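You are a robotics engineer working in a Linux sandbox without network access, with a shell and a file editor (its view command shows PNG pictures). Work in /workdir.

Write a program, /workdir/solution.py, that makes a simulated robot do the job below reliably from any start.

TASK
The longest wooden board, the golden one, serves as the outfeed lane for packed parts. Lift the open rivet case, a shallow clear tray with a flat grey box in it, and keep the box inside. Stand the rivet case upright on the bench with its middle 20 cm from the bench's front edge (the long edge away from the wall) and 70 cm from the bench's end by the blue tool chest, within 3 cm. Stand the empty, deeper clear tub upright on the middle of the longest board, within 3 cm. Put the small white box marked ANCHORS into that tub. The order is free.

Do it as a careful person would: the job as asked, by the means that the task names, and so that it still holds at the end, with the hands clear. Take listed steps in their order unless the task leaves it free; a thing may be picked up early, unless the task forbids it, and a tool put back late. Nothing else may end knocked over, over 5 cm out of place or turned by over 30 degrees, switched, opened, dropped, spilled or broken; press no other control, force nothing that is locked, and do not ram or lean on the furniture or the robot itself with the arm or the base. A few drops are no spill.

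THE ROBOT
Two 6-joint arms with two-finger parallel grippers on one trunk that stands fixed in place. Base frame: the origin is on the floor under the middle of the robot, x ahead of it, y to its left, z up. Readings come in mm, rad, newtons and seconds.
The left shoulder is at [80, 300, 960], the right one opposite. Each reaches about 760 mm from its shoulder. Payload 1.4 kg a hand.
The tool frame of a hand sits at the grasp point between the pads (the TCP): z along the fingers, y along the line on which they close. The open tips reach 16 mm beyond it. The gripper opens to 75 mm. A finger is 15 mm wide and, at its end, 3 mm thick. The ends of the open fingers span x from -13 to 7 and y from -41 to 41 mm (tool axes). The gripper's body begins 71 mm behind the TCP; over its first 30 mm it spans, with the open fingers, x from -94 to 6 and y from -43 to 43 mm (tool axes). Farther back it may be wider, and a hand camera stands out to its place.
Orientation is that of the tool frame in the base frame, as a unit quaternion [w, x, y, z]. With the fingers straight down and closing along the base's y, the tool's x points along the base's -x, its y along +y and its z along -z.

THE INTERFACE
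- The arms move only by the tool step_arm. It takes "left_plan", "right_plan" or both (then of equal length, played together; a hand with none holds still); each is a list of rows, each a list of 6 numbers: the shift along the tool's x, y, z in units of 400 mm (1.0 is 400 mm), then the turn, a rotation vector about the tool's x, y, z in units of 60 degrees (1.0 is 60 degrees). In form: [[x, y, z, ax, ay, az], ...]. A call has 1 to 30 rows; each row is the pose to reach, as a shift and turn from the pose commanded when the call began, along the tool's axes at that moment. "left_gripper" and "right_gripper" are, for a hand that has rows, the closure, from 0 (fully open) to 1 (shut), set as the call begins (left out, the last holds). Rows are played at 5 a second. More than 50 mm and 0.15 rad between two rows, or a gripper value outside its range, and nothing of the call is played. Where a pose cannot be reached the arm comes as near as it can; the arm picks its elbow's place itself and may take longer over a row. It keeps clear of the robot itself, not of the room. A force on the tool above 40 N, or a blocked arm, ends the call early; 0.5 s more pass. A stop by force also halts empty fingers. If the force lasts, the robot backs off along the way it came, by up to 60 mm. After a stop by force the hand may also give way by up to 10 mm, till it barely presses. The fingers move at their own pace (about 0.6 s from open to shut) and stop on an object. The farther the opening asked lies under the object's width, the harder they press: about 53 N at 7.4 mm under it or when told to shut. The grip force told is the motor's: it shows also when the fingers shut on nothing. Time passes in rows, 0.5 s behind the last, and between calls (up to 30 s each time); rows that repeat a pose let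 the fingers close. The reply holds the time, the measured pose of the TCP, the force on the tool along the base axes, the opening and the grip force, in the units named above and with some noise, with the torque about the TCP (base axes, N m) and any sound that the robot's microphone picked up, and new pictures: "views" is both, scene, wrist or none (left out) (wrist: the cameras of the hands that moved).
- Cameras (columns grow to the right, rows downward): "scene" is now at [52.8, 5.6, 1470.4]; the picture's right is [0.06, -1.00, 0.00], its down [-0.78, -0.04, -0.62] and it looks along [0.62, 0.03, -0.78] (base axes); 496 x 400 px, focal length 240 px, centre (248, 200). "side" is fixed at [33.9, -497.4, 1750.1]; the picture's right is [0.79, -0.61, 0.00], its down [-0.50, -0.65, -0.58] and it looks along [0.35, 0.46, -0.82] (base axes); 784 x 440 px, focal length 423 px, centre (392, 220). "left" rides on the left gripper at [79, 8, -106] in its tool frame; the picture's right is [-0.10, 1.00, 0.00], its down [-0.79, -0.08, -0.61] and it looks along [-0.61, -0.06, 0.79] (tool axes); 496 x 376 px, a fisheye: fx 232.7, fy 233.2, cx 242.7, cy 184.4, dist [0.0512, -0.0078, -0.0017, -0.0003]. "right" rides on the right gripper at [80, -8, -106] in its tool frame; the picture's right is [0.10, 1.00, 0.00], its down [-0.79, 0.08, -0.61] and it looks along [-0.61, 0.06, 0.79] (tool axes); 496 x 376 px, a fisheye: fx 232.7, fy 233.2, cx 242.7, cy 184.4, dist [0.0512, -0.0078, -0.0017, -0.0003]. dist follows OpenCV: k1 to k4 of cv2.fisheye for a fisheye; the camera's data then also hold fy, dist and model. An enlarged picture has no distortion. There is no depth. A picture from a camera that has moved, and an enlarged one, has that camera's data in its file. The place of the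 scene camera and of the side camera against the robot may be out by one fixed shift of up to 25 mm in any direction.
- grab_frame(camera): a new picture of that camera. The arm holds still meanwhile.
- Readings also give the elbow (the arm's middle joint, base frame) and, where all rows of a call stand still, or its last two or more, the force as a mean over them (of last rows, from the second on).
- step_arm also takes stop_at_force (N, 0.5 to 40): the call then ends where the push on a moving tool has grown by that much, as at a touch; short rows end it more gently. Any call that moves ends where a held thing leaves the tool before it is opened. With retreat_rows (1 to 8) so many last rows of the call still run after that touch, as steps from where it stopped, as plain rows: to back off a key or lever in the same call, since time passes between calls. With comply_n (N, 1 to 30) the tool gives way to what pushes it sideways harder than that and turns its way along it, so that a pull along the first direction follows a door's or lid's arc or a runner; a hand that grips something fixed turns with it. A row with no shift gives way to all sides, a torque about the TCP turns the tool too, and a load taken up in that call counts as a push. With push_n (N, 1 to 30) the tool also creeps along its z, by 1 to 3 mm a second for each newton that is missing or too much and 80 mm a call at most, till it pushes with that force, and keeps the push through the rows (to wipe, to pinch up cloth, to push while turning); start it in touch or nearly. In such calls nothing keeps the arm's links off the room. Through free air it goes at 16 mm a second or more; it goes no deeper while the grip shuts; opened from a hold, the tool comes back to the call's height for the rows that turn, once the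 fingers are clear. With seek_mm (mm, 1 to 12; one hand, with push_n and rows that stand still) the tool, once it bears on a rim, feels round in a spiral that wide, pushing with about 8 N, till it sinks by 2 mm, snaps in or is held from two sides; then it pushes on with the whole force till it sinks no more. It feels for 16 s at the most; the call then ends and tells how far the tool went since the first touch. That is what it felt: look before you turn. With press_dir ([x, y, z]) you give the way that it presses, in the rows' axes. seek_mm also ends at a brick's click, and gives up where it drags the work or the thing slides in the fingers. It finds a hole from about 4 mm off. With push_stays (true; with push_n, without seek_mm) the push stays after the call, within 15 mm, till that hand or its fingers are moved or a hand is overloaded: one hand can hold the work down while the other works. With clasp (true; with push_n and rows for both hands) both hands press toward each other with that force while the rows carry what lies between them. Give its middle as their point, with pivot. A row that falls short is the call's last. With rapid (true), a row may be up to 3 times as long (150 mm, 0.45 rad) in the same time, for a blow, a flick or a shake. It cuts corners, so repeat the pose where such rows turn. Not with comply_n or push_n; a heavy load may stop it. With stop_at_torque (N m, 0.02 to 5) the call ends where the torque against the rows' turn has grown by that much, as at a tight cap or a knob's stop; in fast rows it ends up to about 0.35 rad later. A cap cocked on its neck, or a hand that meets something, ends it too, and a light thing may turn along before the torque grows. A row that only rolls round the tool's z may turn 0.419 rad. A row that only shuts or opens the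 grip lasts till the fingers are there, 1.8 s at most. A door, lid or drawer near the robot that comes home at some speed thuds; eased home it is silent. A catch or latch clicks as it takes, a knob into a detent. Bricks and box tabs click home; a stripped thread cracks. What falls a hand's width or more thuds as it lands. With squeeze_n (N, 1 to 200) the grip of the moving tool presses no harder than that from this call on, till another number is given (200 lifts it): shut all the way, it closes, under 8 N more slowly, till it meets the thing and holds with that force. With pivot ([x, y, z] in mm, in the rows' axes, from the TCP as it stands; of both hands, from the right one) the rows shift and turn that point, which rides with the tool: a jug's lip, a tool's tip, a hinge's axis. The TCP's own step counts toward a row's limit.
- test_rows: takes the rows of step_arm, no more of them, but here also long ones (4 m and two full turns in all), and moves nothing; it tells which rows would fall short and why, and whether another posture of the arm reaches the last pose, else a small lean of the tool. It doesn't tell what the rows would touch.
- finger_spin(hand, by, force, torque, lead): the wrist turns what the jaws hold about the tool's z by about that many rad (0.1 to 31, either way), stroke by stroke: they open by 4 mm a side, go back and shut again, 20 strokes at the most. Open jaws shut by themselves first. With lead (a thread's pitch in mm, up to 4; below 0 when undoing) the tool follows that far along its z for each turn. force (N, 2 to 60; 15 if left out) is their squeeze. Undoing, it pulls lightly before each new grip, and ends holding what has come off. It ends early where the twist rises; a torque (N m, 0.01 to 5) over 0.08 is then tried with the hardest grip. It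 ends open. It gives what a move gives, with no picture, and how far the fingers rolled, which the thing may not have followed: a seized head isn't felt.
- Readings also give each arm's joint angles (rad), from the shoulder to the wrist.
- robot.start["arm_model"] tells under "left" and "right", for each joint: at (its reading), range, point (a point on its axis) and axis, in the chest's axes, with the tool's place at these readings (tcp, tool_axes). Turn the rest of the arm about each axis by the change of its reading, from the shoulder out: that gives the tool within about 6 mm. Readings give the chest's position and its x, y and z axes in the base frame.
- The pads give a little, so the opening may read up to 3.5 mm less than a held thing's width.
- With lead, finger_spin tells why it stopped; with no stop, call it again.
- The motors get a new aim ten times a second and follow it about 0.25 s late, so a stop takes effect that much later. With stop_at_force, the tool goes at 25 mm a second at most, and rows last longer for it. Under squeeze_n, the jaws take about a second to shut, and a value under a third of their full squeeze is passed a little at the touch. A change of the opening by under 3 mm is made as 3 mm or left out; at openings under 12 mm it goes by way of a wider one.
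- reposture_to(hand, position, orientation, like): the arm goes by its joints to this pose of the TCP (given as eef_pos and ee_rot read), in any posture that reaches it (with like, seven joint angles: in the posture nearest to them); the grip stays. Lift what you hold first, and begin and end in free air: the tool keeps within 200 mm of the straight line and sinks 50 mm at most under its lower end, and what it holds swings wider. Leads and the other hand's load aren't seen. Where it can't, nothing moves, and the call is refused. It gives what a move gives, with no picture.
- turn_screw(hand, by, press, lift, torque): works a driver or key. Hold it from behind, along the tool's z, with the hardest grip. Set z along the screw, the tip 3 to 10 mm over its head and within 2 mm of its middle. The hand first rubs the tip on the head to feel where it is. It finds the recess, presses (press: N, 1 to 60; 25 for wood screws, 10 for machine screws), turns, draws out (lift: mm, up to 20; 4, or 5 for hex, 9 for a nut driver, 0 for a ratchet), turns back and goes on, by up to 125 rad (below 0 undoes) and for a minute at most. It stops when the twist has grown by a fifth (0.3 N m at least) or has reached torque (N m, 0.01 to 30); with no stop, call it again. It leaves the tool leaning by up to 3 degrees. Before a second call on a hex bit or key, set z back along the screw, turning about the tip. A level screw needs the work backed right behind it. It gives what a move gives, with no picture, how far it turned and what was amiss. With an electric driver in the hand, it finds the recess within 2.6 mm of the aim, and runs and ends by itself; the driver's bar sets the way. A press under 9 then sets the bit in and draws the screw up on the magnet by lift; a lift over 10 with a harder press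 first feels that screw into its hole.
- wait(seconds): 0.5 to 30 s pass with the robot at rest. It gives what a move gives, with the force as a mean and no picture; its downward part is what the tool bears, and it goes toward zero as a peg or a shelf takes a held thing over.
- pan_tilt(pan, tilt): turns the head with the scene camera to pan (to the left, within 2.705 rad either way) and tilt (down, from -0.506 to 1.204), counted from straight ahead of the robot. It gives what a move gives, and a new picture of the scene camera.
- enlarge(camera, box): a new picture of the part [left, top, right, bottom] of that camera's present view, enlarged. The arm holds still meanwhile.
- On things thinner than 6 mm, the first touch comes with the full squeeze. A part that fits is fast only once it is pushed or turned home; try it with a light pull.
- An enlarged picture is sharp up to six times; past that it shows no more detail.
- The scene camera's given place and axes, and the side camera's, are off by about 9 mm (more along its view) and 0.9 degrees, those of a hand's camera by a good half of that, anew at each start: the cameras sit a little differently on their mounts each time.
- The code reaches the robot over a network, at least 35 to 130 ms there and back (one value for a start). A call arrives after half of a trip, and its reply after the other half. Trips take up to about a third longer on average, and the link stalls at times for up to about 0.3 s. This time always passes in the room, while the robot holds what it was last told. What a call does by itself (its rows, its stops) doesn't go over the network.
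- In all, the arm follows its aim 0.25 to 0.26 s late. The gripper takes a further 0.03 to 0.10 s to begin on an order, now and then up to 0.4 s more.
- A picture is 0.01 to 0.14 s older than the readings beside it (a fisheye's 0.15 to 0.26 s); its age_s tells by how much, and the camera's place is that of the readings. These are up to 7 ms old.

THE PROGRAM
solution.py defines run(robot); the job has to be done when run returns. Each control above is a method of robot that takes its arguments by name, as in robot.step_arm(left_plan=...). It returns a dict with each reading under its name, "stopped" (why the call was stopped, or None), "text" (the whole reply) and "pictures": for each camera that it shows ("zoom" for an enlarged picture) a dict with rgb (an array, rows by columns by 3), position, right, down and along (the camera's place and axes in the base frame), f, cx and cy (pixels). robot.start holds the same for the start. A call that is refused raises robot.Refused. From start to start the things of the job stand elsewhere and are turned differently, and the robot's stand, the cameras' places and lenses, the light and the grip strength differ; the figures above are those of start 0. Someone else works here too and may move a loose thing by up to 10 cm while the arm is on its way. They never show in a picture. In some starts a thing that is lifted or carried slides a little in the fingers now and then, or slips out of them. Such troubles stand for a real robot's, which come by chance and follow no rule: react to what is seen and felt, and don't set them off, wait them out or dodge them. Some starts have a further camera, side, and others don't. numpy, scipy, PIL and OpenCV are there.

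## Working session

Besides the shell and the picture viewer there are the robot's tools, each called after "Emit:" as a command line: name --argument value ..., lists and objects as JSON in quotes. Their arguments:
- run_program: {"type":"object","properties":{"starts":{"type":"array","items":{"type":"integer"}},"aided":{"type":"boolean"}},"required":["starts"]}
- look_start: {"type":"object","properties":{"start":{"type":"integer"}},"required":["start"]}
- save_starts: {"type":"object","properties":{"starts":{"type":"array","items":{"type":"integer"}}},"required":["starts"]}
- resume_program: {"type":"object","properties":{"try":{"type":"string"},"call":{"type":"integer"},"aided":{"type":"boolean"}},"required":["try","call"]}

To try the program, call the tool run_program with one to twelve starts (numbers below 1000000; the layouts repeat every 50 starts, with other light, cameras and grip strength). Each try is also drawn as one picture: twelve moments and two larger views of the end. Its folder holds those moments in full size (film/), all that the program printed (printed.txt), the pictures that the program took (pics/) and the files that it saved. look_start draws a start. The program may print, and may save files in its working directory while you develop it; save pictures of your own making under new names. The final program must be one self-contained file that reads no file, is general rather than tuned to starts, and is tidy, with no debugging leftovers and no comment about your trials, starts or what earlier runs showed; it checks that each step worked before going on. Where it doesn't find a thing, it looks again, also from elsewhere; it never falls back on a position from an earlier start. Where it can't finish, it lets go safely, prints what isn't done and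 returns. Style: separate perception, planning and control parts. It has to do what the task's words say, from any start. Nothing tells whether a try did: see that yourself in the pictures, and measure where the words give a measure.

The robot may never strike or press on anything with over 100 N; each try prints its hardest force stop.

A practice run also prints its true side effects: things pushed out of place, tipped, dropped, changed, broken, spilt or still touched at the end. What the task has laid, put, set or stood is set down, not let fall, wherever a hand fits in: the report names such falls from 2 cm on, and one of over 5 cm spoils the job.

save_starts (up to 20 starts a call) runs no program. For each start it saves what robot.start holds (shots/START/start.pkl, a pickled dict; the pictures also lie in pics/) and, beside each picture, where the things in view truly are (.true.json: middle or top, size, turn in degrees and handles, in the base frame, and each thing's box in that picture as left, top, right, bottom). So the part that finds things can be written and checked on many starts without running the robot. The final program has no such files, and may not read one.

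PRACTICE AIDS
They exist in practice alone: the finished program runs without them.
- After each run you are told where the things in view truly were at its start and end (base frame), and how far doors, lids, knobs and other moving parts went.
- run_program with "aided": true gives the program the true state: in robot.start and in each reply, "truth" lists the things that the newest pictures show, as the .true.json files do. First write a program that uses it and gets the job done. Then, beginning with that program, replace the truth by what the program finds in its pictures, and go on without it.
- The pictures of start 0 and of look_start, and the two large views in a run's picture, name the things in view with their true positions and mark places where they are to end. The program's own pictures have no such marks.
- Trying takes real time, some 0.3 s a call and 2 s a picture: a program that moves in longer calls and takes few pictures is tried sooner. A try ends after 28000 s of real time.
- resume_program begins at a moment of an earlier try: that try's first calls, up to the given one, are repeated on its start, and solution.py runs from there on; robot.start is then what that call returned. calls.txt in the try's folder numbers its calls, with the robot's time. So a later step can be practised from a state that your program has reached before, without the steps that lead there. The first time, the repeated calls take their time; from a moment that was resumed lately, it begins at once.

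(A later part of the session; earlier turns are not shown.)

```bash
cd /workdir; cat src/d_things.py src/e_fingers.py; cat t21.py coll.py rp.py rep.py
```

```text
def search_outline(view, field, shape, spots, count=3):
    """The few poses, standing on these spots, at which the field is highest inside the outline and lowest outside."""
    spots = spots[sample(field, view.project(spots + [0, 0, shape.height / 2])) > 0.5]
    if len(spots) == 0:
        return []
    sides = [(axis, sign) for axis in (0, 1) for sign in (1, -1)]
    yaws = np.radians(np.arange(0, 180, 7.5))
    scores = np.zeros((len(yaws), len(spots)))
    for row, (axis, sign) in itertools.product(range(len(yaws)), sides):
        axes = turn([0, 0, yaws[row]]).T
        normal, along = sign * axes[axis], axes[1 - axis]
        middles = spots + normal * shape.half[axis]
        middles[:, 2] += shape.height * ((view.pose[:3, 3] - middles) @ normal < 0)
        edge = middles[:, None] + np.linspace(-0.85, 0.85, 6)[:, None] * along * shape.half[1 - axis]
        inner, outer = (sample(field, view.project(edge + gap * normal)) for gap in (-5, 5))
        scores[row] += (inner - outer).mean(1) / 4
    poses = []
    for _ in range(count):
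        row, column = np.unravel_index(scores.argmax(), scores.shape)
        if scores[row, column] > 0.3:
            poses.append(flat_pose(*spots[column], yaws[row]))
        turned = np.abs(np.sin(yaws - yaws[row])) > 0.35
        scores *= turned[:, None] | (np.linalg.norm(spots - spots[column], axis=1) > 15)
    return poses


def refit(view, backdrop, thing, others, freedom, reaches):
    """Fits an outline where it shows against wood, clear of the other things."""
    valid = backdrop.strip.copy()
    for other in others:
        valid &= ~cover(view, other.vertices, 2)
    return fit_outline(replace(view, valid=valid.astype(np.uint8)), backdrop.grey, thing.shape, thing.pose, freedom, reaches)


def brightness(view, backdrop, points):
    """How much brighter (log) in blue than the bench the patch round these points is."""
    blue = backdrop.tones.light + backdrop.tones.blue
    patch = cover(view, points)
    around = cover(view, points, 90) & backdrop.bare
    return np.median(blue[patch]) - np.median(blue[around]) if patch.any() and around.any() else 0.0


def has_left(view, backdrop, thing):
    """Whether what should be under the thing shows in its place."""
    inside = cover(view, thing.vertices, -2) & backdrop.strip
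    under = blur(backdrop.grey, 1.0) < 0.3
    if thing.shape is BOARD:
        under = cv2.morphologyEx(backdrop.benchlike.astype(np.uint8), cv2.MORPH_OPEN, np.ones((7, 7), np.uint8))
    if inside.sum() > 150 and under[inside].mean() > 0.05: TRACE('left?', thing.shape.name, under[inside].mean())
    return inside.sum() > 150 and under[inside].mean() > 0.15


def find_content(view, backdrop, holder, shape):
    """The opaque box that stands in a clear holder, or None."""
    top = flat_pose(0, 0, holder.shape.wall + shape.height, 0)
    lid = replace(shape, height=0.1)
    middle = apply(holder.pose @ top, lid.vertices() * 0.5)
    wood = np.median(backdrop.tones.blue[backdrop.bare])
    TRACE('content', shape.name, np.median(backdrop.tones.blue[cover(view, middle)]) - wood, brightness(view, backdrop, middle))
    if np.median(backdrop.tones.blue[cover(view, middle)]) < wood + 0.22:
        return None
    if shape.name == BOX.name and brightness(view, backdrop, middle) < 0.4:
        return None
    blue = backdrop.tones.light + backdrop.tones.blue
    fits = [fit_outline(view, blue, lid, holder.pose @ top @ flat_pose(0, 0, 0, yaw), [5, 5, 0, 0, 0, 0.15], least=0.08)
            for yaw in ((0, np.pi / 2) if shape.length < holder.shape.width else (0,))]
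    best = max(fits, key=lambda fit: fit.support)
    TRACE('lid', best.support, difference(best.pose, holder.pose @ top))
    return Thing(shape, (best.pose if best.support > 0.4 else holder.pose @ top) @ flat_pose(0, 0, -shape.height, 0))


def find_things(view, bench):
    """The case, the tub and the two boxes, by name, as far as the view shows them."""
    backdrop = Backdrop.of(view, bench, [])
    smooth = blur(backdrop.grey, 1.5)
    spots = Chart(view, bench.front, (8, -900), (bench.strip + 90, 900), 4).points.reshape(-1, 3)
    spots[:, 2] = bench.level(spots)
    things = {}

    def assign(shapes):
        fits = [(fit_outline(view, backdrop.grey, shape, pose, ON_PLANE), shape)
                for shape in shapes for pose in search_outline(view, smooth, shape, spots)]
        for fit, shape in sorted(fits, key=lambda entry: -entry[0].support):
            thing = Thing(shape, fit.pose)
            if fit.support < 0.55 or shape.name in things or any(thing.overlaps(other) for other in things.values()):
                continue
            glow = brightness(view, backdrop, thing.vertices[len(thing.vertices) // 2:])
            TRACE('thing', shape.name, shape.height, fit.support, glow)
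            if (glow > 0.4) if shape.name == BOX.name else (glow > -0.3):
                things[shape.name] = thing

    assign([CASE, TUB, BOX, *BOX_ON_A_SIDE])
    for name, thing in things.items():
        fit = refit(view, backdrop, thing, [other for other in things.values() if other is not thing], ON_PLANE, (4, 3))
        things[name] = Thing(thing.shape, fit.pose) if fit.support > 0.6 else thing
    for holder, shape in ((TUB, BOX), (CASE, RIVETS)):
        if holder.name in things and shape.name not in things:
            content = find_content(view, backdrop, things[holder.name], shape)
            things.update({shape.name: content} if content else {})
    if RIVETS.name not in things:
        assign([RIVETS])
    return things


def find_in_hand(view, backdrop, thing, others, down):
    """The pose of a held thing by its outline; it may have slid down between the fingers."""
    fits = [refit(view, backdrop, Thing(thing.shape, shifted(thing.pose, slide * down)), others,
                  [4, 2, 4, 0.01, 0.06, 0.01], (16, 10, 5, 3, 3)) for slide in (0, 8, 16)]
    TRACE('outline', *[np.array([fit.support, fit.seen]) for fit in fits])
    best = max(fits, key=lambda fit: fit.support + 0.1 * (fit is fits[0]))
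    return best.pose if best.support > 0.5 else None


def follow_print(first, view, thing):
    """The pose of a held box, from how far the print on its near face has moved since the first view."""
    eye = apply(inverse(thing.pose), first.pose[:3, 3])[:2] / thing.shape.half
    axis = int(np.argmax(np.abs(eye)))
    normal = np.eye(3)[axis] * np.sign(eye[axis])
    face = thing.pose @ make_pose(np.array([np.cross([0, 0, 1], normal), [0, 0, 1], normal]).T,
                                  normal * thing.shape.half[axis] + [0, 0, thing.shape.height / 2])
    half, cell = np.array([thing.shape.half[1 - axis], thing.shape.height / 2]) - 3, 0.5
    before, after = (np.clip(Tones.of(each).light - Tones.of(each, 4).light, -0.15, 0.15) for each in (first, view))
    label = Chart(first, face, -half, half, cell).draw(before)
    spare = np.array([3, 26])

    def match(pitch, depth):
        frame = face @ make_pose(turn([pitch, 0, 0]), (0, 0, depth))
        window = Chart(view, frame, -half - spare, half + spare, cell).draw(after)
        _, score, _, corner = cv2.minMaxLoc(cv2.matchTemplate(window, label, cv2.TM_CCOEFF_NORMED))
        return score, pitch, depth, frame @ make_pose(None, (*(np.array(corner) * cell - spare), 0))

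    best = max(itertools.starmap(match, itertools.product(np.arange(-0.3, 0.31, 0.1), np.arange(-18, 19, 3))),
               key=lambda found: found[0])
    best = max(itertools.starmap(match, itertools.product(best[1] + np.arange(-0.06, 0.061, 0.02),
                                                          best[2] + np.arange(-2, 2.1, 0.5))), key=lambda found: found[0])
    TRACE('print', *best[:3])
    return best[3] @ inverse(face) @ thing.pose if best[0] > 0.6 else None


def finger_apex(light, near, span):
    """The pixel at the point of a dark finger that rises into the window round near."""
    left, top = np.maximum(np.rint(near - span).astype(int), 0)
    window = light[top:top + 2 * span, left:left + 2 * span]
    low, high = np.percentile(window, [4, 60])
    if high < 1.5 * low:
        return None
    count, labels, stats, _ = cv2.connectedComponentsWithStats((window < (low + high) / 2).astype(np.uint8))
    if count < 2:
        return None
    finger = labels == 1 + stats[1:, cv2.CC_STAT_AREA].argmax()
    widths = finger.sum(1)
    first = int(np.argmax(widths >= 4))
    if first < 2 or first + 30 >= len(widths) or not (8 < widths[first + 8] < 32 and 20 < widths[first + 30] < 60):
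        return None
    return np.array([left + np.nonzero(finger[first:first + 6])[1].mean(), top + first])


def camera_mount(view, opening):
    """Where the camera truly sits in the tool frame, from a view (posed in that frame) of the open fingertips."""
    along = view.pose[:3, 2] * [1, 0, 1] / norm(view.pose[[0, 2], 2])
    axes = np.array([[0, 1, 0], np.cross(along, [0, 1, 0]), along]).T
    square = View(None, make_pose(axes, view.pose[:3, 3]), 1000.0, np.array([500.0, 300.0]), None)
    warp = square.lens @ axes.T @ view.pose[:3, :3] @ np.linalg.inv(view.lens)
    light = cv2.warpPerspective(blur(view.rgb[..., 0].astype(np.float32), 0.7), warp, (1000, 500),
                                flags=cv2.INTER_CUBIC, borderMode=cv2.BORDER_REPLICATE)
    tips = np.array([(FINGER_TIP + [0, opening / 2, 0]) * [1, side, 1] for side in (1, -1)])
    found = [finger_apex(light, near + [0, 15], 115) for near in square.project(tips)]
    if found[0] is None or found[1] is None:
        return None
    doubt = np.array([4, 4, 4, 0.007, 0.007, 0.007])

    def misses(values):
        moved = replace(square, pose=nudged(square.pose, values * doubt))
        return np.r_[(moved.project(tips) - found).ravel(), values]

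    result = least_squares(misses, np.zeros(6))
    return nudged(view.pose, result.x * doubt) if result.cost < 15 else None


def without_hand(view, opening):
    """A view, posed in the tool frame, with the gripper masked out."""
    body = list(itertools.product((-94, 8), (-70, 70), (-71, -90)))
    hidden = cover(view, body, 4)
    for finger in finger_corners(opening):
        for k in range(len(finger) - 1):
            hidden |= cover(view, finger[k:k + 2], 4)
    return replace(view, valid=view.valid * ~hidden)
from rp import *
import pickle
D=pickle.load(open('looks.pkl','rb'))
np.set_printoptions(precision=2)
exec(open('t20.py').read().split('def feats')[0].split("precision=2)")[1])
def feats(K,q,m):
    ax,pt,T=frames(K,q);p=T[:3,3]
    J=np.vstack([np.cross(ax,p-pt).T,ax.T])
    cols=[np.eye(6)[:,:3]*20, J*np.radians(m['j'])]
    G=np.vstack([np.cross(np.eye(3),p-[500,0,930]).T,np.eye(3)])*np.radians(m['g']);cols.append(G)
    R=T[:3,:3];cols.append(np.block([[R*m['mt'],np.zeros((3,3))],[np.zeros((3,3)),R*np.radians(m['mr'])]]))
    return np.hstack(cols)
def evaluate(m,show=False):
    E=[]
    for run,(model,ch,rows) in D.items():
      for side in('left','right'):
        rs=[r for r in rows if r['side']==side]
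        K=Kinematics({'arm_model':model,**ch},side)
        W=1/np.r_[[m['sp']]*3,[np.radians(m['sr'])]*3]
        A=[];y=[]
        for r in rs:
            F=feats(K,r['q'],m);d=difference(r['true'],r['meas'])
            if A:
                AA=np.vstack(A);x=np.linalg.solve(AA.T@AA+np.eye(AA.shape[1]),AA.T@np.concatenate(y))
                e=d-F@x-(y[-1]-A[-1]@x)/W*m['keep']
                if np.abs(r['q']-lastq).max()>0.25:
                    E.append([norm(e[:3]),np.degrees(norm(e[3:]))])
                    if show and E[-1][0]>4: print(run,side,r['n'],len(A),e*[1,1,1,57,57,57])
            A.append(F*W[:,None]);y.append(d*W);lastq=r['q']
    E=np.array(E)
    print({k:v for k,v in m.items() if v!=B[k]},'mean',E.mean(0),'p90',np.percentile(E,90,axis=0),'max',E.max(0))
B=dict(j=[1,.5,.6,2,1.5,2],g=[0,0,0],mt=0,mr=0,sp=1,sr=0.25,keep=1)
evaluate(B,True)
for ch in (dict(g=[.3,.3,0]),dict(g=[.3,.3,.7]),dict(mt=1,mr=.4),dict(keep=.5),dict(sr=0.4),dict(sr=.15),dict(g=[.3,.3,.7],mt=1,mr=.4),dict(j=[1,.3,.4,2,1.5,2])): evaluate({**B,**ch})
from rp import *
import pickle,glob,os
class R: pass
D={}
for d in sorted(glob.glob('runs/00[5-9]*')+glob.glob('runs/01*')):
    run=os.path.basename(d)
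    if not os.path.exists(d+'/log.pkl'): continue
    rows=[];rep=None
    for st in walk(run):
        if st.tag=='start': r=R();r.start=st.e[2];arms={s:Arm(r,s) for s in('left','right')};prev={s:None for s in arms}
        if not st.tag.startswith('note'):
            rep=st.e[2]
            if st.tag=='step_arm':
                for s in arms:
                    if s+'_plan' in st.e[1]: prev[s]=arms[s].angles;arms[s].reply=rep
        if st.tag=='note:look' and st.lk['found']:
            a=arms[st.lk['side']]
            rows.append(dict(n=st.n,side=a.side,q=a.angles,prev=prev[a.side],meas=a.measured,true=st.lk['hand'],before=st.lk['before'],held=st.lk['held'] and st.lk['held'][0]))
    D[run]=(r.start['arm_model'],{k:r.start[k] for k in ('chest axes','chest position')},rows)
pickle.dump(D,open('looks.pkl','wb'))
"""replay helper: yields state at each note"""
import dev,lg,sys,time
from mont import mont
dev.load_src(globals())
np.set_printoptions(precision=2,suppress=True,linewidth=250,sign=' ')
SH={s.name:s for s in (CASE,TUB,BOX,RIVETS)}
def shape_of(name,h):
    return SH[name] if SH[name].height==h else [s for s in BOX_ON_A_SIDE if s.height==h][0]
class S: pass
def walk(run):
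    L=lg.load(run);st=S();st.n=0;st.truth={};st.tiles=[];st.things={};st.bench=None
    for e in L[0:]:
        st.e=e;st.tag=e[0]
        if not e[0].startswith('note'):
            st.n+=e[0]!='start'
            for t in e[2].get('truth') or []: st.truth[t['name']]=t
            if e[0]=='enlarge':
                st.pic=e[2]['pictures']['zoom']
                if e[1]['camera']=='scene': st.tiles.append(st.pic)
            if e[0]=='pan_tilt': st.scene=e[2]['pictures']['scene'];st.tiles=[]
        elif e[0]=='note:survey':
            k=e[1];st.things={n:Thing(shape_of(n,h),p) for n,(h,p) in k['things'].items()}
            st.bench=Bench(k['front'],None,None,Thing(BOARD,k['board']));st.hmount=k.get('mount',np.eye(4))
        elif e[0]=='note:look':
            k=st.lk=e[1]
            st.view=replace(without_hand(replace(View.of(st.pic),pose=k['mount']),k['opening']),pose=k['pose'])
            st.held=k['held'] and Thing(st.things[k['held'][0]].shape,k['held'][1])
            st.all=list((Planner.after(st.things,st.held.shape.name,st.held.pose) if st.held else st.things).values())
        yield st
def headview(st,pic=None):
    v=View.of(pic or st.scene);return replace(v,pose=v.pose@st.hmount)
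def scanview(st): return stitch([headview(st,p) for p in st.tiles])
def bgr(v): return np.ascontiguousarray(v.rgb[...,::-1]).copy()
def gray(f): return cv2.cvtColor(np.clip(f*255,0,255).astype(np.uint8),cv2.COLOR_GRAY2BGR)
def draw(im,v,t,c=(0,0,255)):
    cv2.polylines(im,[cv2.convexHull(np.rint(v.project(t.vertices)).astype(np.int32))],True,c,1);return im
from rp import *
import glob,os
NM={CASE.name:'rivet case',TUB.name:'wall anchor tub',BOX.name:'box of anchors',RIVETS.name:'box of rivets','board':'oak sign board'}
def tv(t): return np.r_[t['centre'],t['yaw'],t['tilt']]
def report(run):
    out=[];last={};cur=None;holding=False;slide=0;rot=0;lines=open(f'runs/{run}/trace.txt').read().split('\n');ev=[]
    for l in lines:
        if '>>>' in l: ev.append((int(l[:4]),0,l[11:].replace('While moving the ','!').replace('rivet case','case').replace('box of anchors','box')[:70]))
        if ' released ' in l: ev.append((int(l[:4]),1,'drop'+l.split()[-1]))
        if 'in hand False' in l: ev.append((int(l[:4]),1,'unseen'))
        if ' sight ' in l and float(l.split()[2])<0.75: ev.append((int(l[:4]),1,'sight'+l.split()[2]))
    b0=None
    for st in walk(run):
        if st.tag=='note:move': cur=st.e[1]['name'];holding=False
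        if st.tag=='note:grip': holding=True
        if st.tag=='note:released': holding=False
        if st.tag=='note:inhand' and st.e[1]['pose'] is not None:
            d=difference(st.e[1]['pose'],st.e[1]['prior'])
            if norm(d[:3])>4.5 or norm(d[3:])>0.08: ev.append((st.n,1,'slid%.0f/%.0f°'%(norm(d[:3]),np.degrees(norm(d[3:])))))
        if st.tag=='note:survey':
            for k,n in NM.items():
                if n in st.truth and k!='board' and k!=RIVETS.name:
                    if k not in st.things: ev.append((st.n,-1,'MISSING '+k[:3]))
                    elif st.truth[n]['tilt']>3: ev.append((st.n,-1,'TILT %s %d'%(k[:3],st.truth[n]['tilt'])))
        if not st.tag.startswith('note'):
            for k,n in NM.items():
                if n not in st.truth or k==RIVETS.name: continue
                v=tv(st.truth[n])
                if n in last and not (k==cur and (holding or last.get('h'))) and norm(v[:2]-last[n][:2])>4: ev.append((st.n,1,'MOVED %s %.0f'%(k[:3],norm(v[:2]-last[n][:2]))))
                last[n]=v
            last['h']=holding
            if b0 is None and 'oak sign board' in st.truth: b0=np.array(st.truth['oak sign board']['centre'])
    T=st.truth
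    if T:
        c,t,b,bo=(np.array(T[n]['centre']) for n in ('rivet case','wall anchor tub','box of anchors','oak sign board'))
        fin='case %.0f tub %.0f box %.0f/%.0f'%(norm((c-b0-[-5,240,0])[:2]),norm((t-bo)[:2]),norm((b-t)[:2]),(b-t)[2])
    else: fin=''
    import re
    print(run,fin,'|',' '.join(('\n   ' if k==0 and e[0]!='!' and False else '')+(f'[{n}]' if k else '| ')+re.sub(r' \[.*\]','',e) for n,k,e in sorted(ev,key=lambda x:x[:2])))
for a in sys.argv[1:]:
    for d in sorted(glob.glob(f'runs/{a}*'),key=lambda d:(d[:8],int(d.split('start')[1]))): report(os.path.basename(d))
```

```bash
cd /workdir; cat src/i_plan.py
```

```text
def lattice(low, high, spacing):
    """Points that fill a box."""
    return np.array(list(itertools.product(*(np.linspace(a, b, int(np.ceil((b - a) / spacing)) + 1)
                                             for a, b in zip(low, high)))))


def finger_points(opening):
    corners = finger_corners(opening)
    sections = np.concatenate([corners, (corners[:, :, :2] + corners[:, :, 2:]) / 2], 2)
    return np.concatenate([(1 - share) * sections[:, k] + share * sections[:, k + 1]
                           for k in range(3) for share in np.linspace(0, 1, 6, endpoint=False)], 1).reshape(-1, 3)


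def body_points(side):
    """The underside of the gripper, and the camera on its stalk."""
    camera = np.array([88, 8 if side == "left" else -8, -117])
    stalk = np.linspace([0, 0, -125], camera, 7)[:, None] + lattice((0, -10, -10), (0, 10, 10), 20)
    return np.vstack([lattice((-94, -70, -71), (8, 70, -71), 35), lattice((8, -50, -100), (8, 50, -71), 15),
                      stalk.reshape(-1, 3), camera + lattice((-13, -13, -13), (13, 13, 13), 13)])


CAMERA_CHIN = np.array([[101.0, -18, -104], [101, 18, -104]])


def skin_points(shape):
    points = lattice((*-shape.half, 0), (*shape.half, shape.height), 14)
    return points[(points[:, 2] == 0) | np.any(np.abs(points[:, :2]) == shape.half, 1)]


def blocks(thing):
    """A thing as solid boxes: the pose of the middle and the half sizes of each."""
    (x, y), height, wall = thing.shape.half, thing.shape.height, thing.shape.wall
    parts = [((0, 0, height / 2), (x, y, height / 2))]
    if wall:
        parts = [((0, 0, wall / 2), (x, y, wall / 2))]
        parts += [((sign * (x - wall / 2), 0, height / 2), (wall / 2, y, height / 2)) for sign in (1, -1)]
        parts += [((0, sign * (y - wall / 2), height / 2), (x, wall / 2, height / 2)) for sign in (1, -1)]
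    return [(thing.pose @ make_pose(None, middle), np.array(half)) for middle, half in parts]


def clearance(poses, points, things):
    """For each pose, how near its points come to the things."""
    poses = np.asarray(poses)
    cloud = points @ np.swapaxes(poses[..., :3, :3], -1, -2) + poses[..., None, :3, 3]
    nearest = np.full(poses.shape[:-2], np.inf)
    for pose, half in (block for thing in things for block in blocks(thing)):
        beyond = np.abs(apply(inverse(pose), cloud)) - half
        distance = np.linalg.norm(np.maximum(beyond, 0), axis=-1) + np.minimum(beyond.max(-1), 0)
        nearest = np.minimum(nearest, distance.min(-1))
    return nearest


def raised(poses, height):
    return make_pose(None, (0, 0, height)) @ np.asarray(poses)


@dataclass
class Grasp:
    """The hand's pose in the thing's frame, the width held, the opening on the way in and out, the height to come from."""
    local: np.ndarray
    width: float
    opening: float
    release: float
    entry: float
    cost: float


def grasps_for(shape):
    """The tub is pinched by a wall; all else is taken across, by its sides."""
    grasps = []
    for quarter, tilt in itertools.product(range(4), np.radians(np.arange(-6, 70, 3))):
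        along, across = shape.half[::-1] if quarter % 2 else shape.half
        if shape is TUB:
            holds = [(forward, side * (across - shape.wall / 2), depth, shape.wall, opening, opening,
                      forward / 30 + (27 - depth) / 8 + (opening < 20))
                     for forward in (0, 12, 24) for side in (1, -1) for depth, opening in ((27, 24), (21, 24), (16, 11))]
        elif 2 * across > FULL_OPENING - 4:
            continue
        elif shape is CASE:
            holds = [(-back, 0, shape.height - 5, 2 * across, FULL_OPENING, FULL_OPENING, (back / 45) ** 2)
                     for back in (0, 15, 30, 45)]
        else:
            holds = [(-back, 0, min(17, shape.height - 5), 2 * across, min(2 * across + spare, FULL_OPENING),
                      2 * across + 3, back / 12 + (across > along) * 0.7 + (spare < 10) * 2)
                     for back in (0, 10, 18) for spare in (20, 6)]
        for forward, sideways, depth, width, opening, release, cost in holds:
            z = shape.height - depth + 16 * np.cos(tilt) + 7 * abs(np.sin(tilt))
            local = flat_pose(0, 0, 0, quarter * np.pi / 2) @ hand_pose((forward, sideways, z), 0, tilt)
            grasps.append(Grasp(local, width, opening, release, depth + 12, cost + (tilt / 0.8) ** 2))
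    return grasps


@dataclass
class Goal:
    pose: np.ndarray
    cost: float = 0.0


@dataclass
class Move:
    """One arm takes one thing along a path of the thing's poses, from above its place to above the goal."""
    arm: object
    thing: Thing
    grasp: Grasp
    goal: np.ndarray
    path: list
    cost: float


def cheapest(moves):
    return min(filter(None, moves), key=lambda move: move.cost, default=None)


class Planner:
    """Finds moves that the arms can reach and that keep the hand and its load clear of everything else."""
    CARRY, MOST_DROP = 14.0, 15.0
    HOVER = make_pose(None, (0, 0, -55))
    YAWS = np.radians(np.arange(0, 360, 10))

    def __init__(self, arms, bench, speckles):
        self.arms, self.bench, self.speckles = arms, bench, speckles
        slab = Thing(Shape("bench", 1000, 4000, 100), bench.front @ make_pose(None, (500, 0, -100)))
        self.fixed = [slab, bench.board]
        self.grasps = {shape: grasps_for(shape) for shape in (CASE, TUB, BOX, RIVETS, *BOX_ON_A_SIDE)}
        self.bodies = {arm.side: body_points(arm.side) for arm in arms}
        self.failed = []

    @staticmethod
    def strain(arm, poses):
        """A cost that grows toward the end of the arm's reach."""
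        room = arm.solve(np.reshape(poses, (-1, 4, 4)))[1].reshape(np.shape(poses)[:-2])
        return np.where(room > 0.06, 25 * np.maximum(0.15 - room, 0), np.inf)

    def hold_strain(self, arm, grasps, poses):
        """For each grasp and each pose of the thing, the strain of holding it there."""
        hands = np.array(poses)[None] @ np.array([grasp.local for grasp in grasps])[:, None]
        cost = np.full(hands.shape[:2], np.inf)
        gap = clearance(hands, CAMERA_CHIN, self.fixed)
        roomy = gap > 8
        if roomy.any():
            cost[roomy] = np.maximum(self.strain(arm, hands[roomy]), self.strain(arm, raised(hands[roomy], 45)))
        return cost + np.maximum(22 - gap, 0) / 12

    def transfer_costs(self, shape, starts, goals):
        """From each start, a first guess (by reach alone) of what it takes to get to the best of the goals."""
        grasps = [grasp for grasp in self.grasps[shape] if grasp.opening >= 20]
        best = np.full(len(starts), np.inf)
        for arm in self.arms if starts and goals else []:
            ends = (self.hold_strain(arm, grasps, [goal.pose for goal in goals]) + [goal.cost for goal in goals]).min(1)
            useful = [grasp for grasp, end in zip(grasps, ends) if np.isfinite(end)]
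            if useful:
                ends = ends[np.isfinite(ends)] + [grasp.cost for grasp in useful]
                best = np.minimum(best, (self.hold_strain(arm, useful, starts) + ends[:, None]).min(0))
        return best

    def crowding(self, arm, hand, opening, close, others):
        """A cost that grows as the hand, on its way down to this pose, comes near things; some may be close by."""
        poses = [raised(hand, height) for height in (0, 15, 30)]
        fingers = finger_points(opening)
        body = clearance(poses, self.bodies[arm.side], self.fixed + close + others).min()
        aside = clearance(poses, fingers, others).min()
        snug = clearance(poses, fingers, self.fixed + close).min()
        if body < 8 or aside < 6 or snug < 0.5:
            return np.inf
        return max(22 - body, 0) / 4 + max(16 - aside, 0) / 5 + max(2.4 - snug, 0) / 2

    def carry_path(self, arm, thing, grasp, goal, obstacles):
        """Poses of the thing that keep low but clear what lies between it and the goal, and the cost of that way.

        Where the reach allows, there is room to spare over obstacles, in case the thing slides in the fingers."""
        start = flat_pose(*thing.pose[:3, 3], yaw_of(thing.pose))
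        floor = min(start[2, 3], goal[2, 3]) + self.CARRY
        line = [start] + straight(start, goal, 18, 0.12)
        line = np.array([shifted(pose, [0, 0, floor - pose[2, 3]]) for pose in line])
        hand = apply(grasp.local, np.vstack([finger_points(grasp.width)[::3], self.bodies[arm.side]]))
        points = np.vstack([skin_points(thing.shape), hand])
        lifts = np.zeros(len(line))
        blocked = np.arange(len(line))
        while len(blocked):
            tried = line[blocked].copy()
            tried[:, 2, 3] += lifts[blocked]
            blocked = blocked[clearance(tried, points, obstacles) < self.CARRY - 1]
            lifts[blocked] += 6
            if lifts.max() > 110:
                return None, np.inf
        steps = np.abs(np.subtract.outer(np.arange(len(line)), np.arange(len(line))))
        climbs = floor + lifts > start[2, 3] + self.CARRY + 6
        options = []
        for spare in (12, 6, 0):
            path = line.copy()
            path[:, 2, 3] += (lifts + spare * climbs - 14 * np.maximum(steps - 1, 0)).max(1)
            rise = path[:, 2, 3].max() - max(goal[2, 3], start[2, 3])
            cost = 0.5 * self.strain(arm, path @ grasp.local).max() + (12 - spare) / 4 + max(rise - 85, 0) / 10
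            options.append((list(path), cost))
        path, cost = min(options, key=lambda option: option[1])
        return path, cost if clearance(path, points, obstacles).min() > 8 else np.inf

    def direct(self, things, name, goals):
        """The best single move that takes the thing to one of the goals, or None."""
        thing = things[name]
        rest = [other for other in things.values() if other is not thing]
        nested = [other for other in rest if other.overlaps(thing)]
        loads = [other for other in nested if other.shape.length < thing.shape.length]
        apart = [other for other in rest if other not in nested]
        obstacles = [other for other in rest if other not in loads]
        grasps, best = self.grasps[thing.shape], None
        for arm in self.arms if goals else []:
            hands = np.array([thing.pose @ grasp.local for grasp in grasps])
            entries = np.array([raised(hand, grasp.entry) for hand, grasp in zip(hands, grasps)])
            picks = np.max([self.strain(arm, poses) for poses in (hands, entries, entries @ self.HOVER)], 0)
            for index in np.flatnonzero(np.isfinite(picks)):
                picks[index] += grasps[index].cost + self.crowding(arm, hands[index], grasps[index].opening,
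                                                                   [thing] + nested, apart)
                picks[index] += sum(side == arm.side and norm(difference(hands[index], hand)[3:]) < 0.2
                                    for failed, side, hand in self.failed if failed == name)
            usable = np.flatnonzero(np.isfinite(picks))
            if len(usable) == 0:
                continue
            turning = [abs(wrapped(yaw_of(goal.pose) - yaw_of(thing.pose))) for goal in goals]
            costs = self.hold_strain(arm, [grasps[index] for index in usable], [goal.pose for goal in goals])
            costs += picks[usable, None] + [goal.cost + 0.5 * angle for goal, angle in zip(goals, turning)]
            paths_tried = 0
            for flat in np.argsort(costs, None)[:1500]:
                row, column = np.unravel_index(flat, costs.shape)
                grasp, goal, cost = grasps[usable[row]], goals[column].pose, costs[row, column]
                if cost >= (best.cost if best else np.inf) or paths_tried > 25:
                    break
                around = [other for other in obstacles if other.overlaps(Thing(thing.shape, goal))]
                cost += self.crowding(arm, goal @ grasp.local, grasp.release, around,
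                                      [other for other in obstacles if other not in around])
                if cost >= (best.cost if best else np.inf):
                    continue
                paths_tried += 1
                path, way = self.carry_path(arm, thing, grasp, goal, self.fixed + obstacles)
                cost += way + 0.5 * self.strain(arm, raised(goal @ grasp.local, grasp.entry) @ self.HOVER)
                if cost < (best.cost if best else np.inf):
                    best = Move(arm, thing, grasp, goal, path, cost)
        return best

    def has_room(self, things, shape, pose, gap):
        """Whether a thing stands firmly on the bench or the board there, with a gap to all else."""
        foot = apply(pose, lattice((*-shape.half, 0), (*shape.half, 0), 25))
        if np.any(np.abs(self.bench.level(foot) - pose[2, 3]) > 1) or self.bench.depth(foot).min() < 15:
            return False
        others = [other for name, other in things.items() if name != shape.name and not other.overlaps(things[shape.name])]
        others += [self.bench.board] * bool(pose[2, 3] < self.bench.z + 1)
        return clearance(pose, skin_points(shape), others) > gap

    def goals_round(self, things, shape, middle, shortfalls):
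        """Upright poses at a spot, or a little short of it where that helps the reach."""
        goals = []
        for short, yaw in itertools.product(shortfalls, self.YAWS):
            pose = flat_pose(*(middle - short * self.bench.front[:3, 0]), yaw_of(self.bench.front) + yaw)
            if self.has_room(things, shape, pose, 8):
                goals.append(Goal(pose, (short / 8) ** 2))
        return goals

    @staticmethod
    def goals_inside(holder, shape):
        """Poses on the holder's floor or, since the fingers widen too much to follow that deep, just above the tub's."""
        z = holder.shape.wall + (Planner.MOST_DROP if holder.shape is TUB else 0)
        return [Goal(holder.pose @ flat_pose(0, 0, z, yaw)) for yaw in (0, np.pi)]

    def release_pose(self, arm, holder, goal, local, opening):
        """The hand's pose for letting go in a holder: as deep as leaves the fingers room to open."""
        floor = holder.pose[2, 3] + holder.shape.wall
        hands = np.array([raised(goal @ local, floor + drop - goal[2, 3]) for drop in np.arange(self.MOST_DROP + 1)])
        roomy = clearance(hands, finger_points(opening), [holder]) > 1.5
        roomy &= clearance(hands, self.bodies[arm.side], self.fixed + [holder]) > 10
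        return hands[np.argmax(roomy) if roomy.any() else -1]

    def stagings(self, things, shape):
        """Free places on the working strip."""
        poses = []
        middle = apply(inverse(self.bench.front), self.bench.board.pose[:3, 3])[1]
        for depth, along in itertools.product(np.arange(70, self.bench.strip - 55, 34), np.arange(-300, 440, 40)):
            spot = apply(self.bench.front, [depth, middle + along, 0])
            spot[2] = self.bench.level(spot)
            for yaw in yaw_of(self.bench.front) + np.radians(np.arange(0, 180, 20)):
                pose = flat_pose(*spot, yaw)
                foot = apply(pose, lattice((*-shape.half - 10, 0), (*shape.half + 10, 0), 25))
                bare = spot[2] > self.bench.z + 1 or self.speckles.share_known(foot) > 0.8
                if bare and self.has_room(things, shape, pose, 20):
                    poses.append(pose)
        return poses

    @staticmethod
    def after(things, name, pose):
        """The things once one of them, with what lies in it, has gone to a pose."""
        moved = things[name]
        motion = pose @ inverse(moved.pose)
        return {key: Thing(thing.shape, motion @ thing.pose)
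                if thing is moved or (thing.overlaps(moved) and thing.shape.length < moved.shape.length) else thing
                for key, thing in things.items()}

    def relay(self, things, name, goals):
        """The first of two moves that take a thing to a goal by way of a free place, costed as both."""
        shape = things[name].shape
        places = self.stagings(things, shape)
        onward = self.transfer_costs(shape, places, goals)
        options = [Goal(place @ flat_pose(0, 0, 0, yaw), cost) for place, cost in zip(places, onward)
                   if np.isfinite(cost) for yaw in (0, np.pi)]
        for _ in range(5):
            first = self.direct(things, name, options)
            if first is None:
                return None
            second = self.direct(self.after(things, name, first.goal), name, goals)
            guess = min(option.cost for option in options if option.pose is first.goal)
            if second:
                return replace(first, cost=first.cost - guess + second.cost + 3)
            options = [option for option in options if norm(difference(option.pose, first.goal)[:3]) > 45]
        return None

    def deliver(self, things, name):
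        """The next move toward a goal: the whole way if that is easy, else the first half."""
        goals = self.goals_for(things, name)
        move = self.direct(things, name, goals)
        return move if move and move.cost < 10 else cheapest([move, self.relay(things, name, goals)])

    def make_way(self, things, name, blockers):
        """A move that sets one of the blockers aside, so that the named thing can be delivered once they are gone."""
        wanted = self.deliver({key: thing for key, thing in things.items() if key not in blockers}, name)
        if wanted is None:
            return None
        hand = apply(wanted.grasp.local, self.bodies[wanted.arm.side][::2])
        points = np.vstack([skin_points(wanted.thing.shape)[::3], hand])
        sweep = [wanted.thing.pose, *wanted.path, wanted.goal]
        moves = []
        for blocker in blockers:
            thing = things[blocker]
            solid = replace(thing.shape, wall=0)
            if clearance(sweep, points, [Thing(solid, thing.pose)]).min() > 24:
                continue
            places = [place for place in self.stagings(things, thing.shape) if place[2, 3] < self.bench.z + 1
                      and clearance(sweep, points, [Thing(solid, place)]).min() > 28]
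            finish = {key: other for key, other in things.items() if key in (TUB.name, BOX.name)}
            onward = self.transfer_costs(thing.shape, places, self.goals_for(finish, blocker))
            moves.append(self.direct(things, blocker, [
                Goal(place @ flat_pose(0, 0, 0, yaw), min(cost, 12) / 2 + norm(place[:3, 3] - thing.pose[:3, 3]) / 200)
                for place, cost in zip(places, onward) for yaw in (0, np.pi)]))
        move = cheapest(moves)
        return move and replace(move, cost=wanted.cost + len(moves) * (move.cost + 1))

    def goals_for(self, things, name):
        if name == CASE.name:
            return self.goals_round(things, CASE, self.bench.spot(CASE_FROM_FRONT, CASE_FROM_END), (0, 7, 14))
        if name == RIVETS.name:
            return self.goals_inside(things[CASE.name], RIVETS)
        middle = apply(self.bench.board.pose, [0, 0, BOARD.height])
        if name == BOX.name:
            tubs = [things[TUB.name]] if norm(things[TUB.name].pose[:3, 3] - middle) < 30 else []
            tubs = tubs or [Thing(TUB, flat_pose(*middle, yaw)) for yaw in self.YAWS[:18:2]]
            return [goal for tub in tubs for goal in self.goals_inside(tub, things[name].shape)]
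        goals = self.goals_round(things, TUB, middle, (0, 7, 14, 20))
        box = things.get(BOX.name)
        if box and not box.overlaps(things[TUB.name]):
            handy = [place for place in self.stagings(things, box.shape) if self.bench.depth(place[:3, 3]) < 80]
            for goal in goals:
                costs = self.transfer_costs(box.shape, [box.pose] + handy[::3], self.goals_inside(Thing(TUB, goal.pose), box.shape))
                goal.cost += min(costs[0], costs.min() + 7, 30)
        return goals

    def next_move(self, things, name):
        moves = [self.deliver(things, name)]
        if moves[0] is None or moves[0].cost > 14:
            loose = {CASE.name: [TUB.name, BOX.name], TUB.name: [BOX.name]}.get(name, [])
            loose = [key for key in loose if key in things]
            moves += [self.make_way(things, name, [key]) for key in loose]
            if len(loose) > 1 and not any(moves):
                moves.append(self.make_way(things, name, loose))
        return cheapest(moves)
```

```bash
cd /workdir; export OMP_NUM_THREADS=1; python t21.py | tail -40; cat sim_plan.py | head -50; cat simall.sh; cat dev.py lg.py; ls runs
```

```text
005_start15 right 31 1 [ 3.61 -1.36 -1.9  -1.58  0.21  0.06]
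005_start15 right 44 4 [ 1.06 -3.37 -2.46 -0.47  0.45 -0.36]
007_start0 left 31 1 [-3.48 -2.3  -1.54 -0.    0.06 -0.04]
007_start15 right 244 1 [ 3.75 -2.04 -2.72 -1.83  0.3  -0.1 ]
007_start15 right 353 11 [-3.48 -1.34 -6.35 -0.99 -0.57  0.6 ]
008_start2 right 180 18 [ 0.44 -1.37 -5.64 -1.08  0.39 -0.16]
008_start2 right 222 25 [ 3.17 -2.15 -3.88 -0.36 -0.41 -0.2 ]
008_start3 right 117 9 [-0.84  2.37  3.96  0.55 -0.06 -0.04]
008_start4 right 144 15 [ 0.73  3.02  6.69  1.07 -0.38 -0.5 ]
008_start5 right 29 1 [-3.95 -2.76 -3.28 -0.66  0.1   0.45]
008_start5 right 171 22 [ 1.    3.61  3.86  0.99 -0.65 -0.22]
008_start6 right 34 1 [ 1.19 -3.69 -2.39 -1.29  0.1  -0.34]
008_start6 right 73 8 [-0.18  2.31  3.55  1.04 -0.52  0.15]
008_start6 right 121 19 [-2.75  3.24 -0.16 -0.03 -0.1   0.36]
{} mean [ 2.34  0.49] p90 [ 4.48  0.98] max [ 7.38  1.86]
{'g': [0.3, 0.3, 0]} mean [ 1.81  0.42] p90 [ 3.28  0.76] max [ 5.53  1.83]
{'g': [0.3, 0.3, 0.7]} mean [ 1.82  0.42] p90 [ 3.24  0.76] max [ 5.88  1.79]
{'mt': 1, 'mr': 0.4} mean [ 2.17  0.48] p90 [ 4.39  0.98] max [ 6.86  1.81]
{'keep': 0.5} mean [ 2.16  0.48] p90 [ 4.34  0.91] max [ 6.99  1.86]
{'sr': 0.4} mean [ 2.32  0.48] p90 [ 4.6   0.94] max [ 7.07  1.84]
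{'sr': 0.15} mean [ 2.35  0.5 ] p90 [ 4.37  1.01] max [ 7.88  1.88]
{'g': [0.3, 0.3, 0.7], 'mt': 1, 'mr': 0.4} mean [ 1.79  0.42] p90 [ 3.25  0.78] max [ 6.11  1.74]
{'j': [1, 0.3, 0.4, 2, 1.5, 2]} mean [ 2.32  0.49] p90 [ 4.51  0.98] max [ 7.39  1.86]
import dev,lg,sys,glob,pickle,time,json
dev.load_src(globals())
np.set_printoptions(precision=0,suppress=True,linewidth=250)
class R: pass
class AllKnown:
    def __init__(s,b): s.b=b
    def share_known(s,p): 
        d=s.b.depth(p); y=p[...,1]-s.b.board.pose[1,3]
        return ((d>4)&(d<290)&(y>-330)&(y<480)).mean(-1)
NM={CASE:'rivet case',TUB:'wall anchor tub',BOX:'box of anchors'}
def tpose(t,sh): return flat_pose(*(np.array(t['centre'])-[0,0,sh.height/2]),np.radians(t['yaw']+(90 if sh is CASE else 0)))
def world(k):
    r=R();r.start=pickle.load(open(f'shots/{k}/start.pkl','rb'))
    tr={}
    for f in glob.glob(f'shots/{k}/**/*.true.json',recursive=True):
        j=json.load(open(f));j=j if isinstance(j,list) else j.get('things',j)
        for t in j: tr[t['name']]=t
    bx,by,_=tr['oak sign board']['centre']
    things={sh.name:Thing(sh,tpose(tr[n],sh)) for sh,n in NM.items()}
    things[RIVETS.name]=Thing(RIVETS,raised(things[CASE.name].pose,4))
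    return r,bx,by,things
def simulate(r,bx,by,things,tag):
    B=Bench(flat_pose(bx-205,by,920,0),np.array([bx-205,by+940,920.]),np.array([0,1.,0]),Thing(BOARD,flat_pose(bx,by,920,np.pi/2)))
    arms=[Arm(r,s) for s in ('left','right')]
    P=Planner(arms,B,AllKnown(B))
    out=[];t0=time.time()
    for it in range(8):
        c,t,b=(things[s.name] for s in (CASE,TUB,BOX))
        if norm(c.pose[:3,3]-B.spot(200,700))>22: name=CASE.name
        elif norm(t.pose[:2,3]-B.board.pose[:2,3])>22: name=TUB.name
        elif not b.overlaps(t): name=BOX.name
        else: break
        m=P.next_move(things,name)
        if m is None: out.append('STUCK '+name);break
        h=m.thing.pose@m.grasp.local;tilt=np.degrees(np.arccos(-h[2,2]))
        out.append('%s %s t%.0f w%.0f c%.1f %s'%(m.thing.shape.name[:3],m.arm.side[0],tilt,m.grasp.width,m.cost,np.r_[m.goal[:2,3]-[bx,by]]))
        things=P.after(things,m.thing.shape.name,m.goal)
    print(tag,(round(bx),round(by)),' | '.join(out),'%.0fs'%(time.time()-t0),flush=True)
if __name__=='__main__':
    for k in map(int,sys.argv[1:]): simulate(*world(k),k)
(python3 sim_plan.py 0 1 2 3 4 5 6 7 8 9 > /tmp/a.txt 2>&1 & python3 sim_plan.py 10 11 12 13 14 15 16 17 18 19 > /tmp/b.txt 2>&1; wait); cat /tmp/a.txt /tmp/b.txt
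import glob,os,sys
import numpy as np
def load_src(g):
    g['VERBOSE']=True
    def TRACE(*a):
        if g['VERBOSE']: print('     .',*[np.round(x,2) if isinstance(x,(float,np.floating,np.ndarray)) else x for x in a])
    g['TRACE']=TRACE
    for f in sorted(glob.glob('/workdir/src/*.py')):
        exec(compile(open(f).read(),f,'exec'),g)
import pickle,cv2,numpy as np
def load(d): return pickle.load(open(f'runs/{d}/log.pkl','rb'))
def bgr(e,c='zoom'): return np.ascontiguousarray(e[3]['pictures'][c]['rgb'][...,::-1])
002_start1
003_start0
003_start2
004_start1
004_start10
004_start11
004_start13
004_start17
004_start3
004_start4
004_start5
004_start6
004_start8
005_start0
005_start15
006_start15
007_start0
007_start15
008_start1
008_start2
008_start3
008_start4
008_start5
008_start6
```

```bash
cd /workdir; export OMP_NUM_THREADS=1; cat runs/008_start*/trace.txt | grep locate | awk '{print $3, $4}' | sort -k2 -n | awk '{printf "%s:%s ", $1,$2}'; echo; sed -n 1,40p runs/008_start1/trace.txt
```

```text
-8.0:0 -8.0:0 -8.0:0 -8.0:0 -8.0:0 -8.0:0 -8.0:0 -8.0:0 -8.0:0 -8.0:0 -8.0:0 -8.0:0 -8.0:0 -8.0:0 -8.0:0 -8.0:0 -8.0:0 -8.0:0 -8.0:0 -8.0:0 -8.0:0 -8.0:0 -8.0:0 -8.0:0 -8.0:0 -8.0:0 -8.0:0 0:0 0:0 0:0 0:0 0:0 0:0 0:0 0:0 0:0 0:0 0:0 0:0 0:0 0:0 0:0 0:0 0:0 0:0 0:0 0:0 0:0 0:0 0:0 0:0 0:0 0:0 0:0 8.0:0 8.0:0 8.0:0 8.0:0 8.0:0 8.0:0 8.0:0 8.0:0 8.0:0 8.0:0 8.0:0 8.0:0 8.0:0 8.0:0 8.0:0 8.0:0 8.0:0 8.0:0 8.0:0 8.0:0 8.0:0 8.0:0 8.0:0 8.0:0 8.0:0 8.0:0 8.0:0 0:23 0:25 0:27 0:27 0:27 0:27 0:29 0:29 0:30 0:31 0:31 0:32 0:32 0:32 0:33 0:33 0:34 0:34 0:35 0:35 0:36 0:37 0:38 0:38 0:43 0:45 0:49 0:49 0:49 0:50 0:51 0:51 0:51 0:53 0:55 0:55 0:56 0:57 0:57 0:57 0:59 0:59 0:59 0:60 0:61 0:61 0:62 0:62 0:63 0:64 0:64 0:64 0:64 0:71 0:72 0:72 0:74 0:79 0:80 0:80 0:82 0:83 0:83 0:83 0:84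 0:85 0:87 0:87 0:89 0:90 0:91 0:92 0:94 0:95 0:95 0:95 0:96 0:99 0:99 0:102 0:105 0:106 0:107 0:107 0:109 0:110 0:113 0:114 0:114 0:114 0:116 0:119 0:121 0:122 0:123 0:123 0:124 0:125 0:125 0:126 0:129 0:129 0:131 0:132 0:132 0:132 0:137 0:138 0:138 0:139 0:139 0:140 0:141 0:142 0:144 0:144 0:146 0:149 0:150 0:152 0:153 0:155 0:158 0:158 0:161 0:163 0:169 0:172 0:174 0:174 0:176 0:176 0:179 0:181 0:182 0:186 0:193 0:195 0:199 0:201 0:202 0:205 0:207 0:210 0:212 0:216 0:222 0:229 0:235 0:243 0:243 0:250 0:253 0:260 0:264 0:265 0:266 0:271 0:282 0:283 0:292 0:319 0:335 0:345 0:345 0:365 0:366 0:383 0:410 0:437 
  17   board 0.89 [-0.01 -0.03  0.    0.    0.    0.  ]
  17   thing box of anchors 40 1.0 0.62
  17   thing rivet case 25 0.93 0.21
  17   thing tub 52 0.87 -0.02
  17   content box of rivets 0.32 0.46
  17   lid 0.89 [-2.53 -0.18  0.    0.    0.   -0.  ]
  21   locate 0 366
  21   look [  3.67  -0.78 -16.19  -1.43   1.65   0.58]
  28   locate 0 266
  28   look [ -3.36   9.15 -19.24   1.84   3.08  -3.25]
  29   >>> riv r t45 w70 c6.2 [580.0, 109.0]
  33   locate 0 0
  33   locate 8.0 0
  33   locate -8.0 0
  33   look [0. 0. 0. 0. 0. 0.]
  33   sight 0.31 0.65 [ 0.6  -0.03  0.8   0.    0.   -2.07]
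  33   left? rivet case 0.25
  33   >>> While moving the rivet case: the rivet case has been moved.
  44   board 0.87 [ 0.04  0.    0.    0.    0.   -0.  ]
  44   thing box of anchors 40 1.0 0.62
  44   thing rivet case 25 0.94 0.22
  44   thing tub 52 0.83 -0.02
  44   content box of rivets 0.32 0.46
  44   lid 0.89 [-2.61 -0.18  0.    0.    0.   -0.  ]
  44   >>> riv r t45 w70 c7.2 [580.0, 109.0]
  48   locate 0 0
  48   locate 8.0 0
  48   locate -8.0 0
  48   look [0. 0. 0. 0. 0. 0.]
  48   sight 0.31 0.65 [ 0.57 -0.02  0.75  0.    0.   -1.86]
  48   left? rivet case 0.25
  48   >>> While moving the rivet case: the rivet case has been moved.
  59   board 0.89 [-0.06 -0.02  0.    0.    0.   -0.  ]
  59   thing box of anchors 40 1.0 0.62
  59   thing rivet case 25 0.91 0.22
  59   thing tub 52 0.87 -0.02
  59   content box of rivets 0.33 0.46
  59   lid 0.87 [-2.5  -0.13  0.    0.    0.   -0.  ]
  59   >>> riv r t45 w70 c8.3 [580.0, 109.0]
  63   locate 0 0
```

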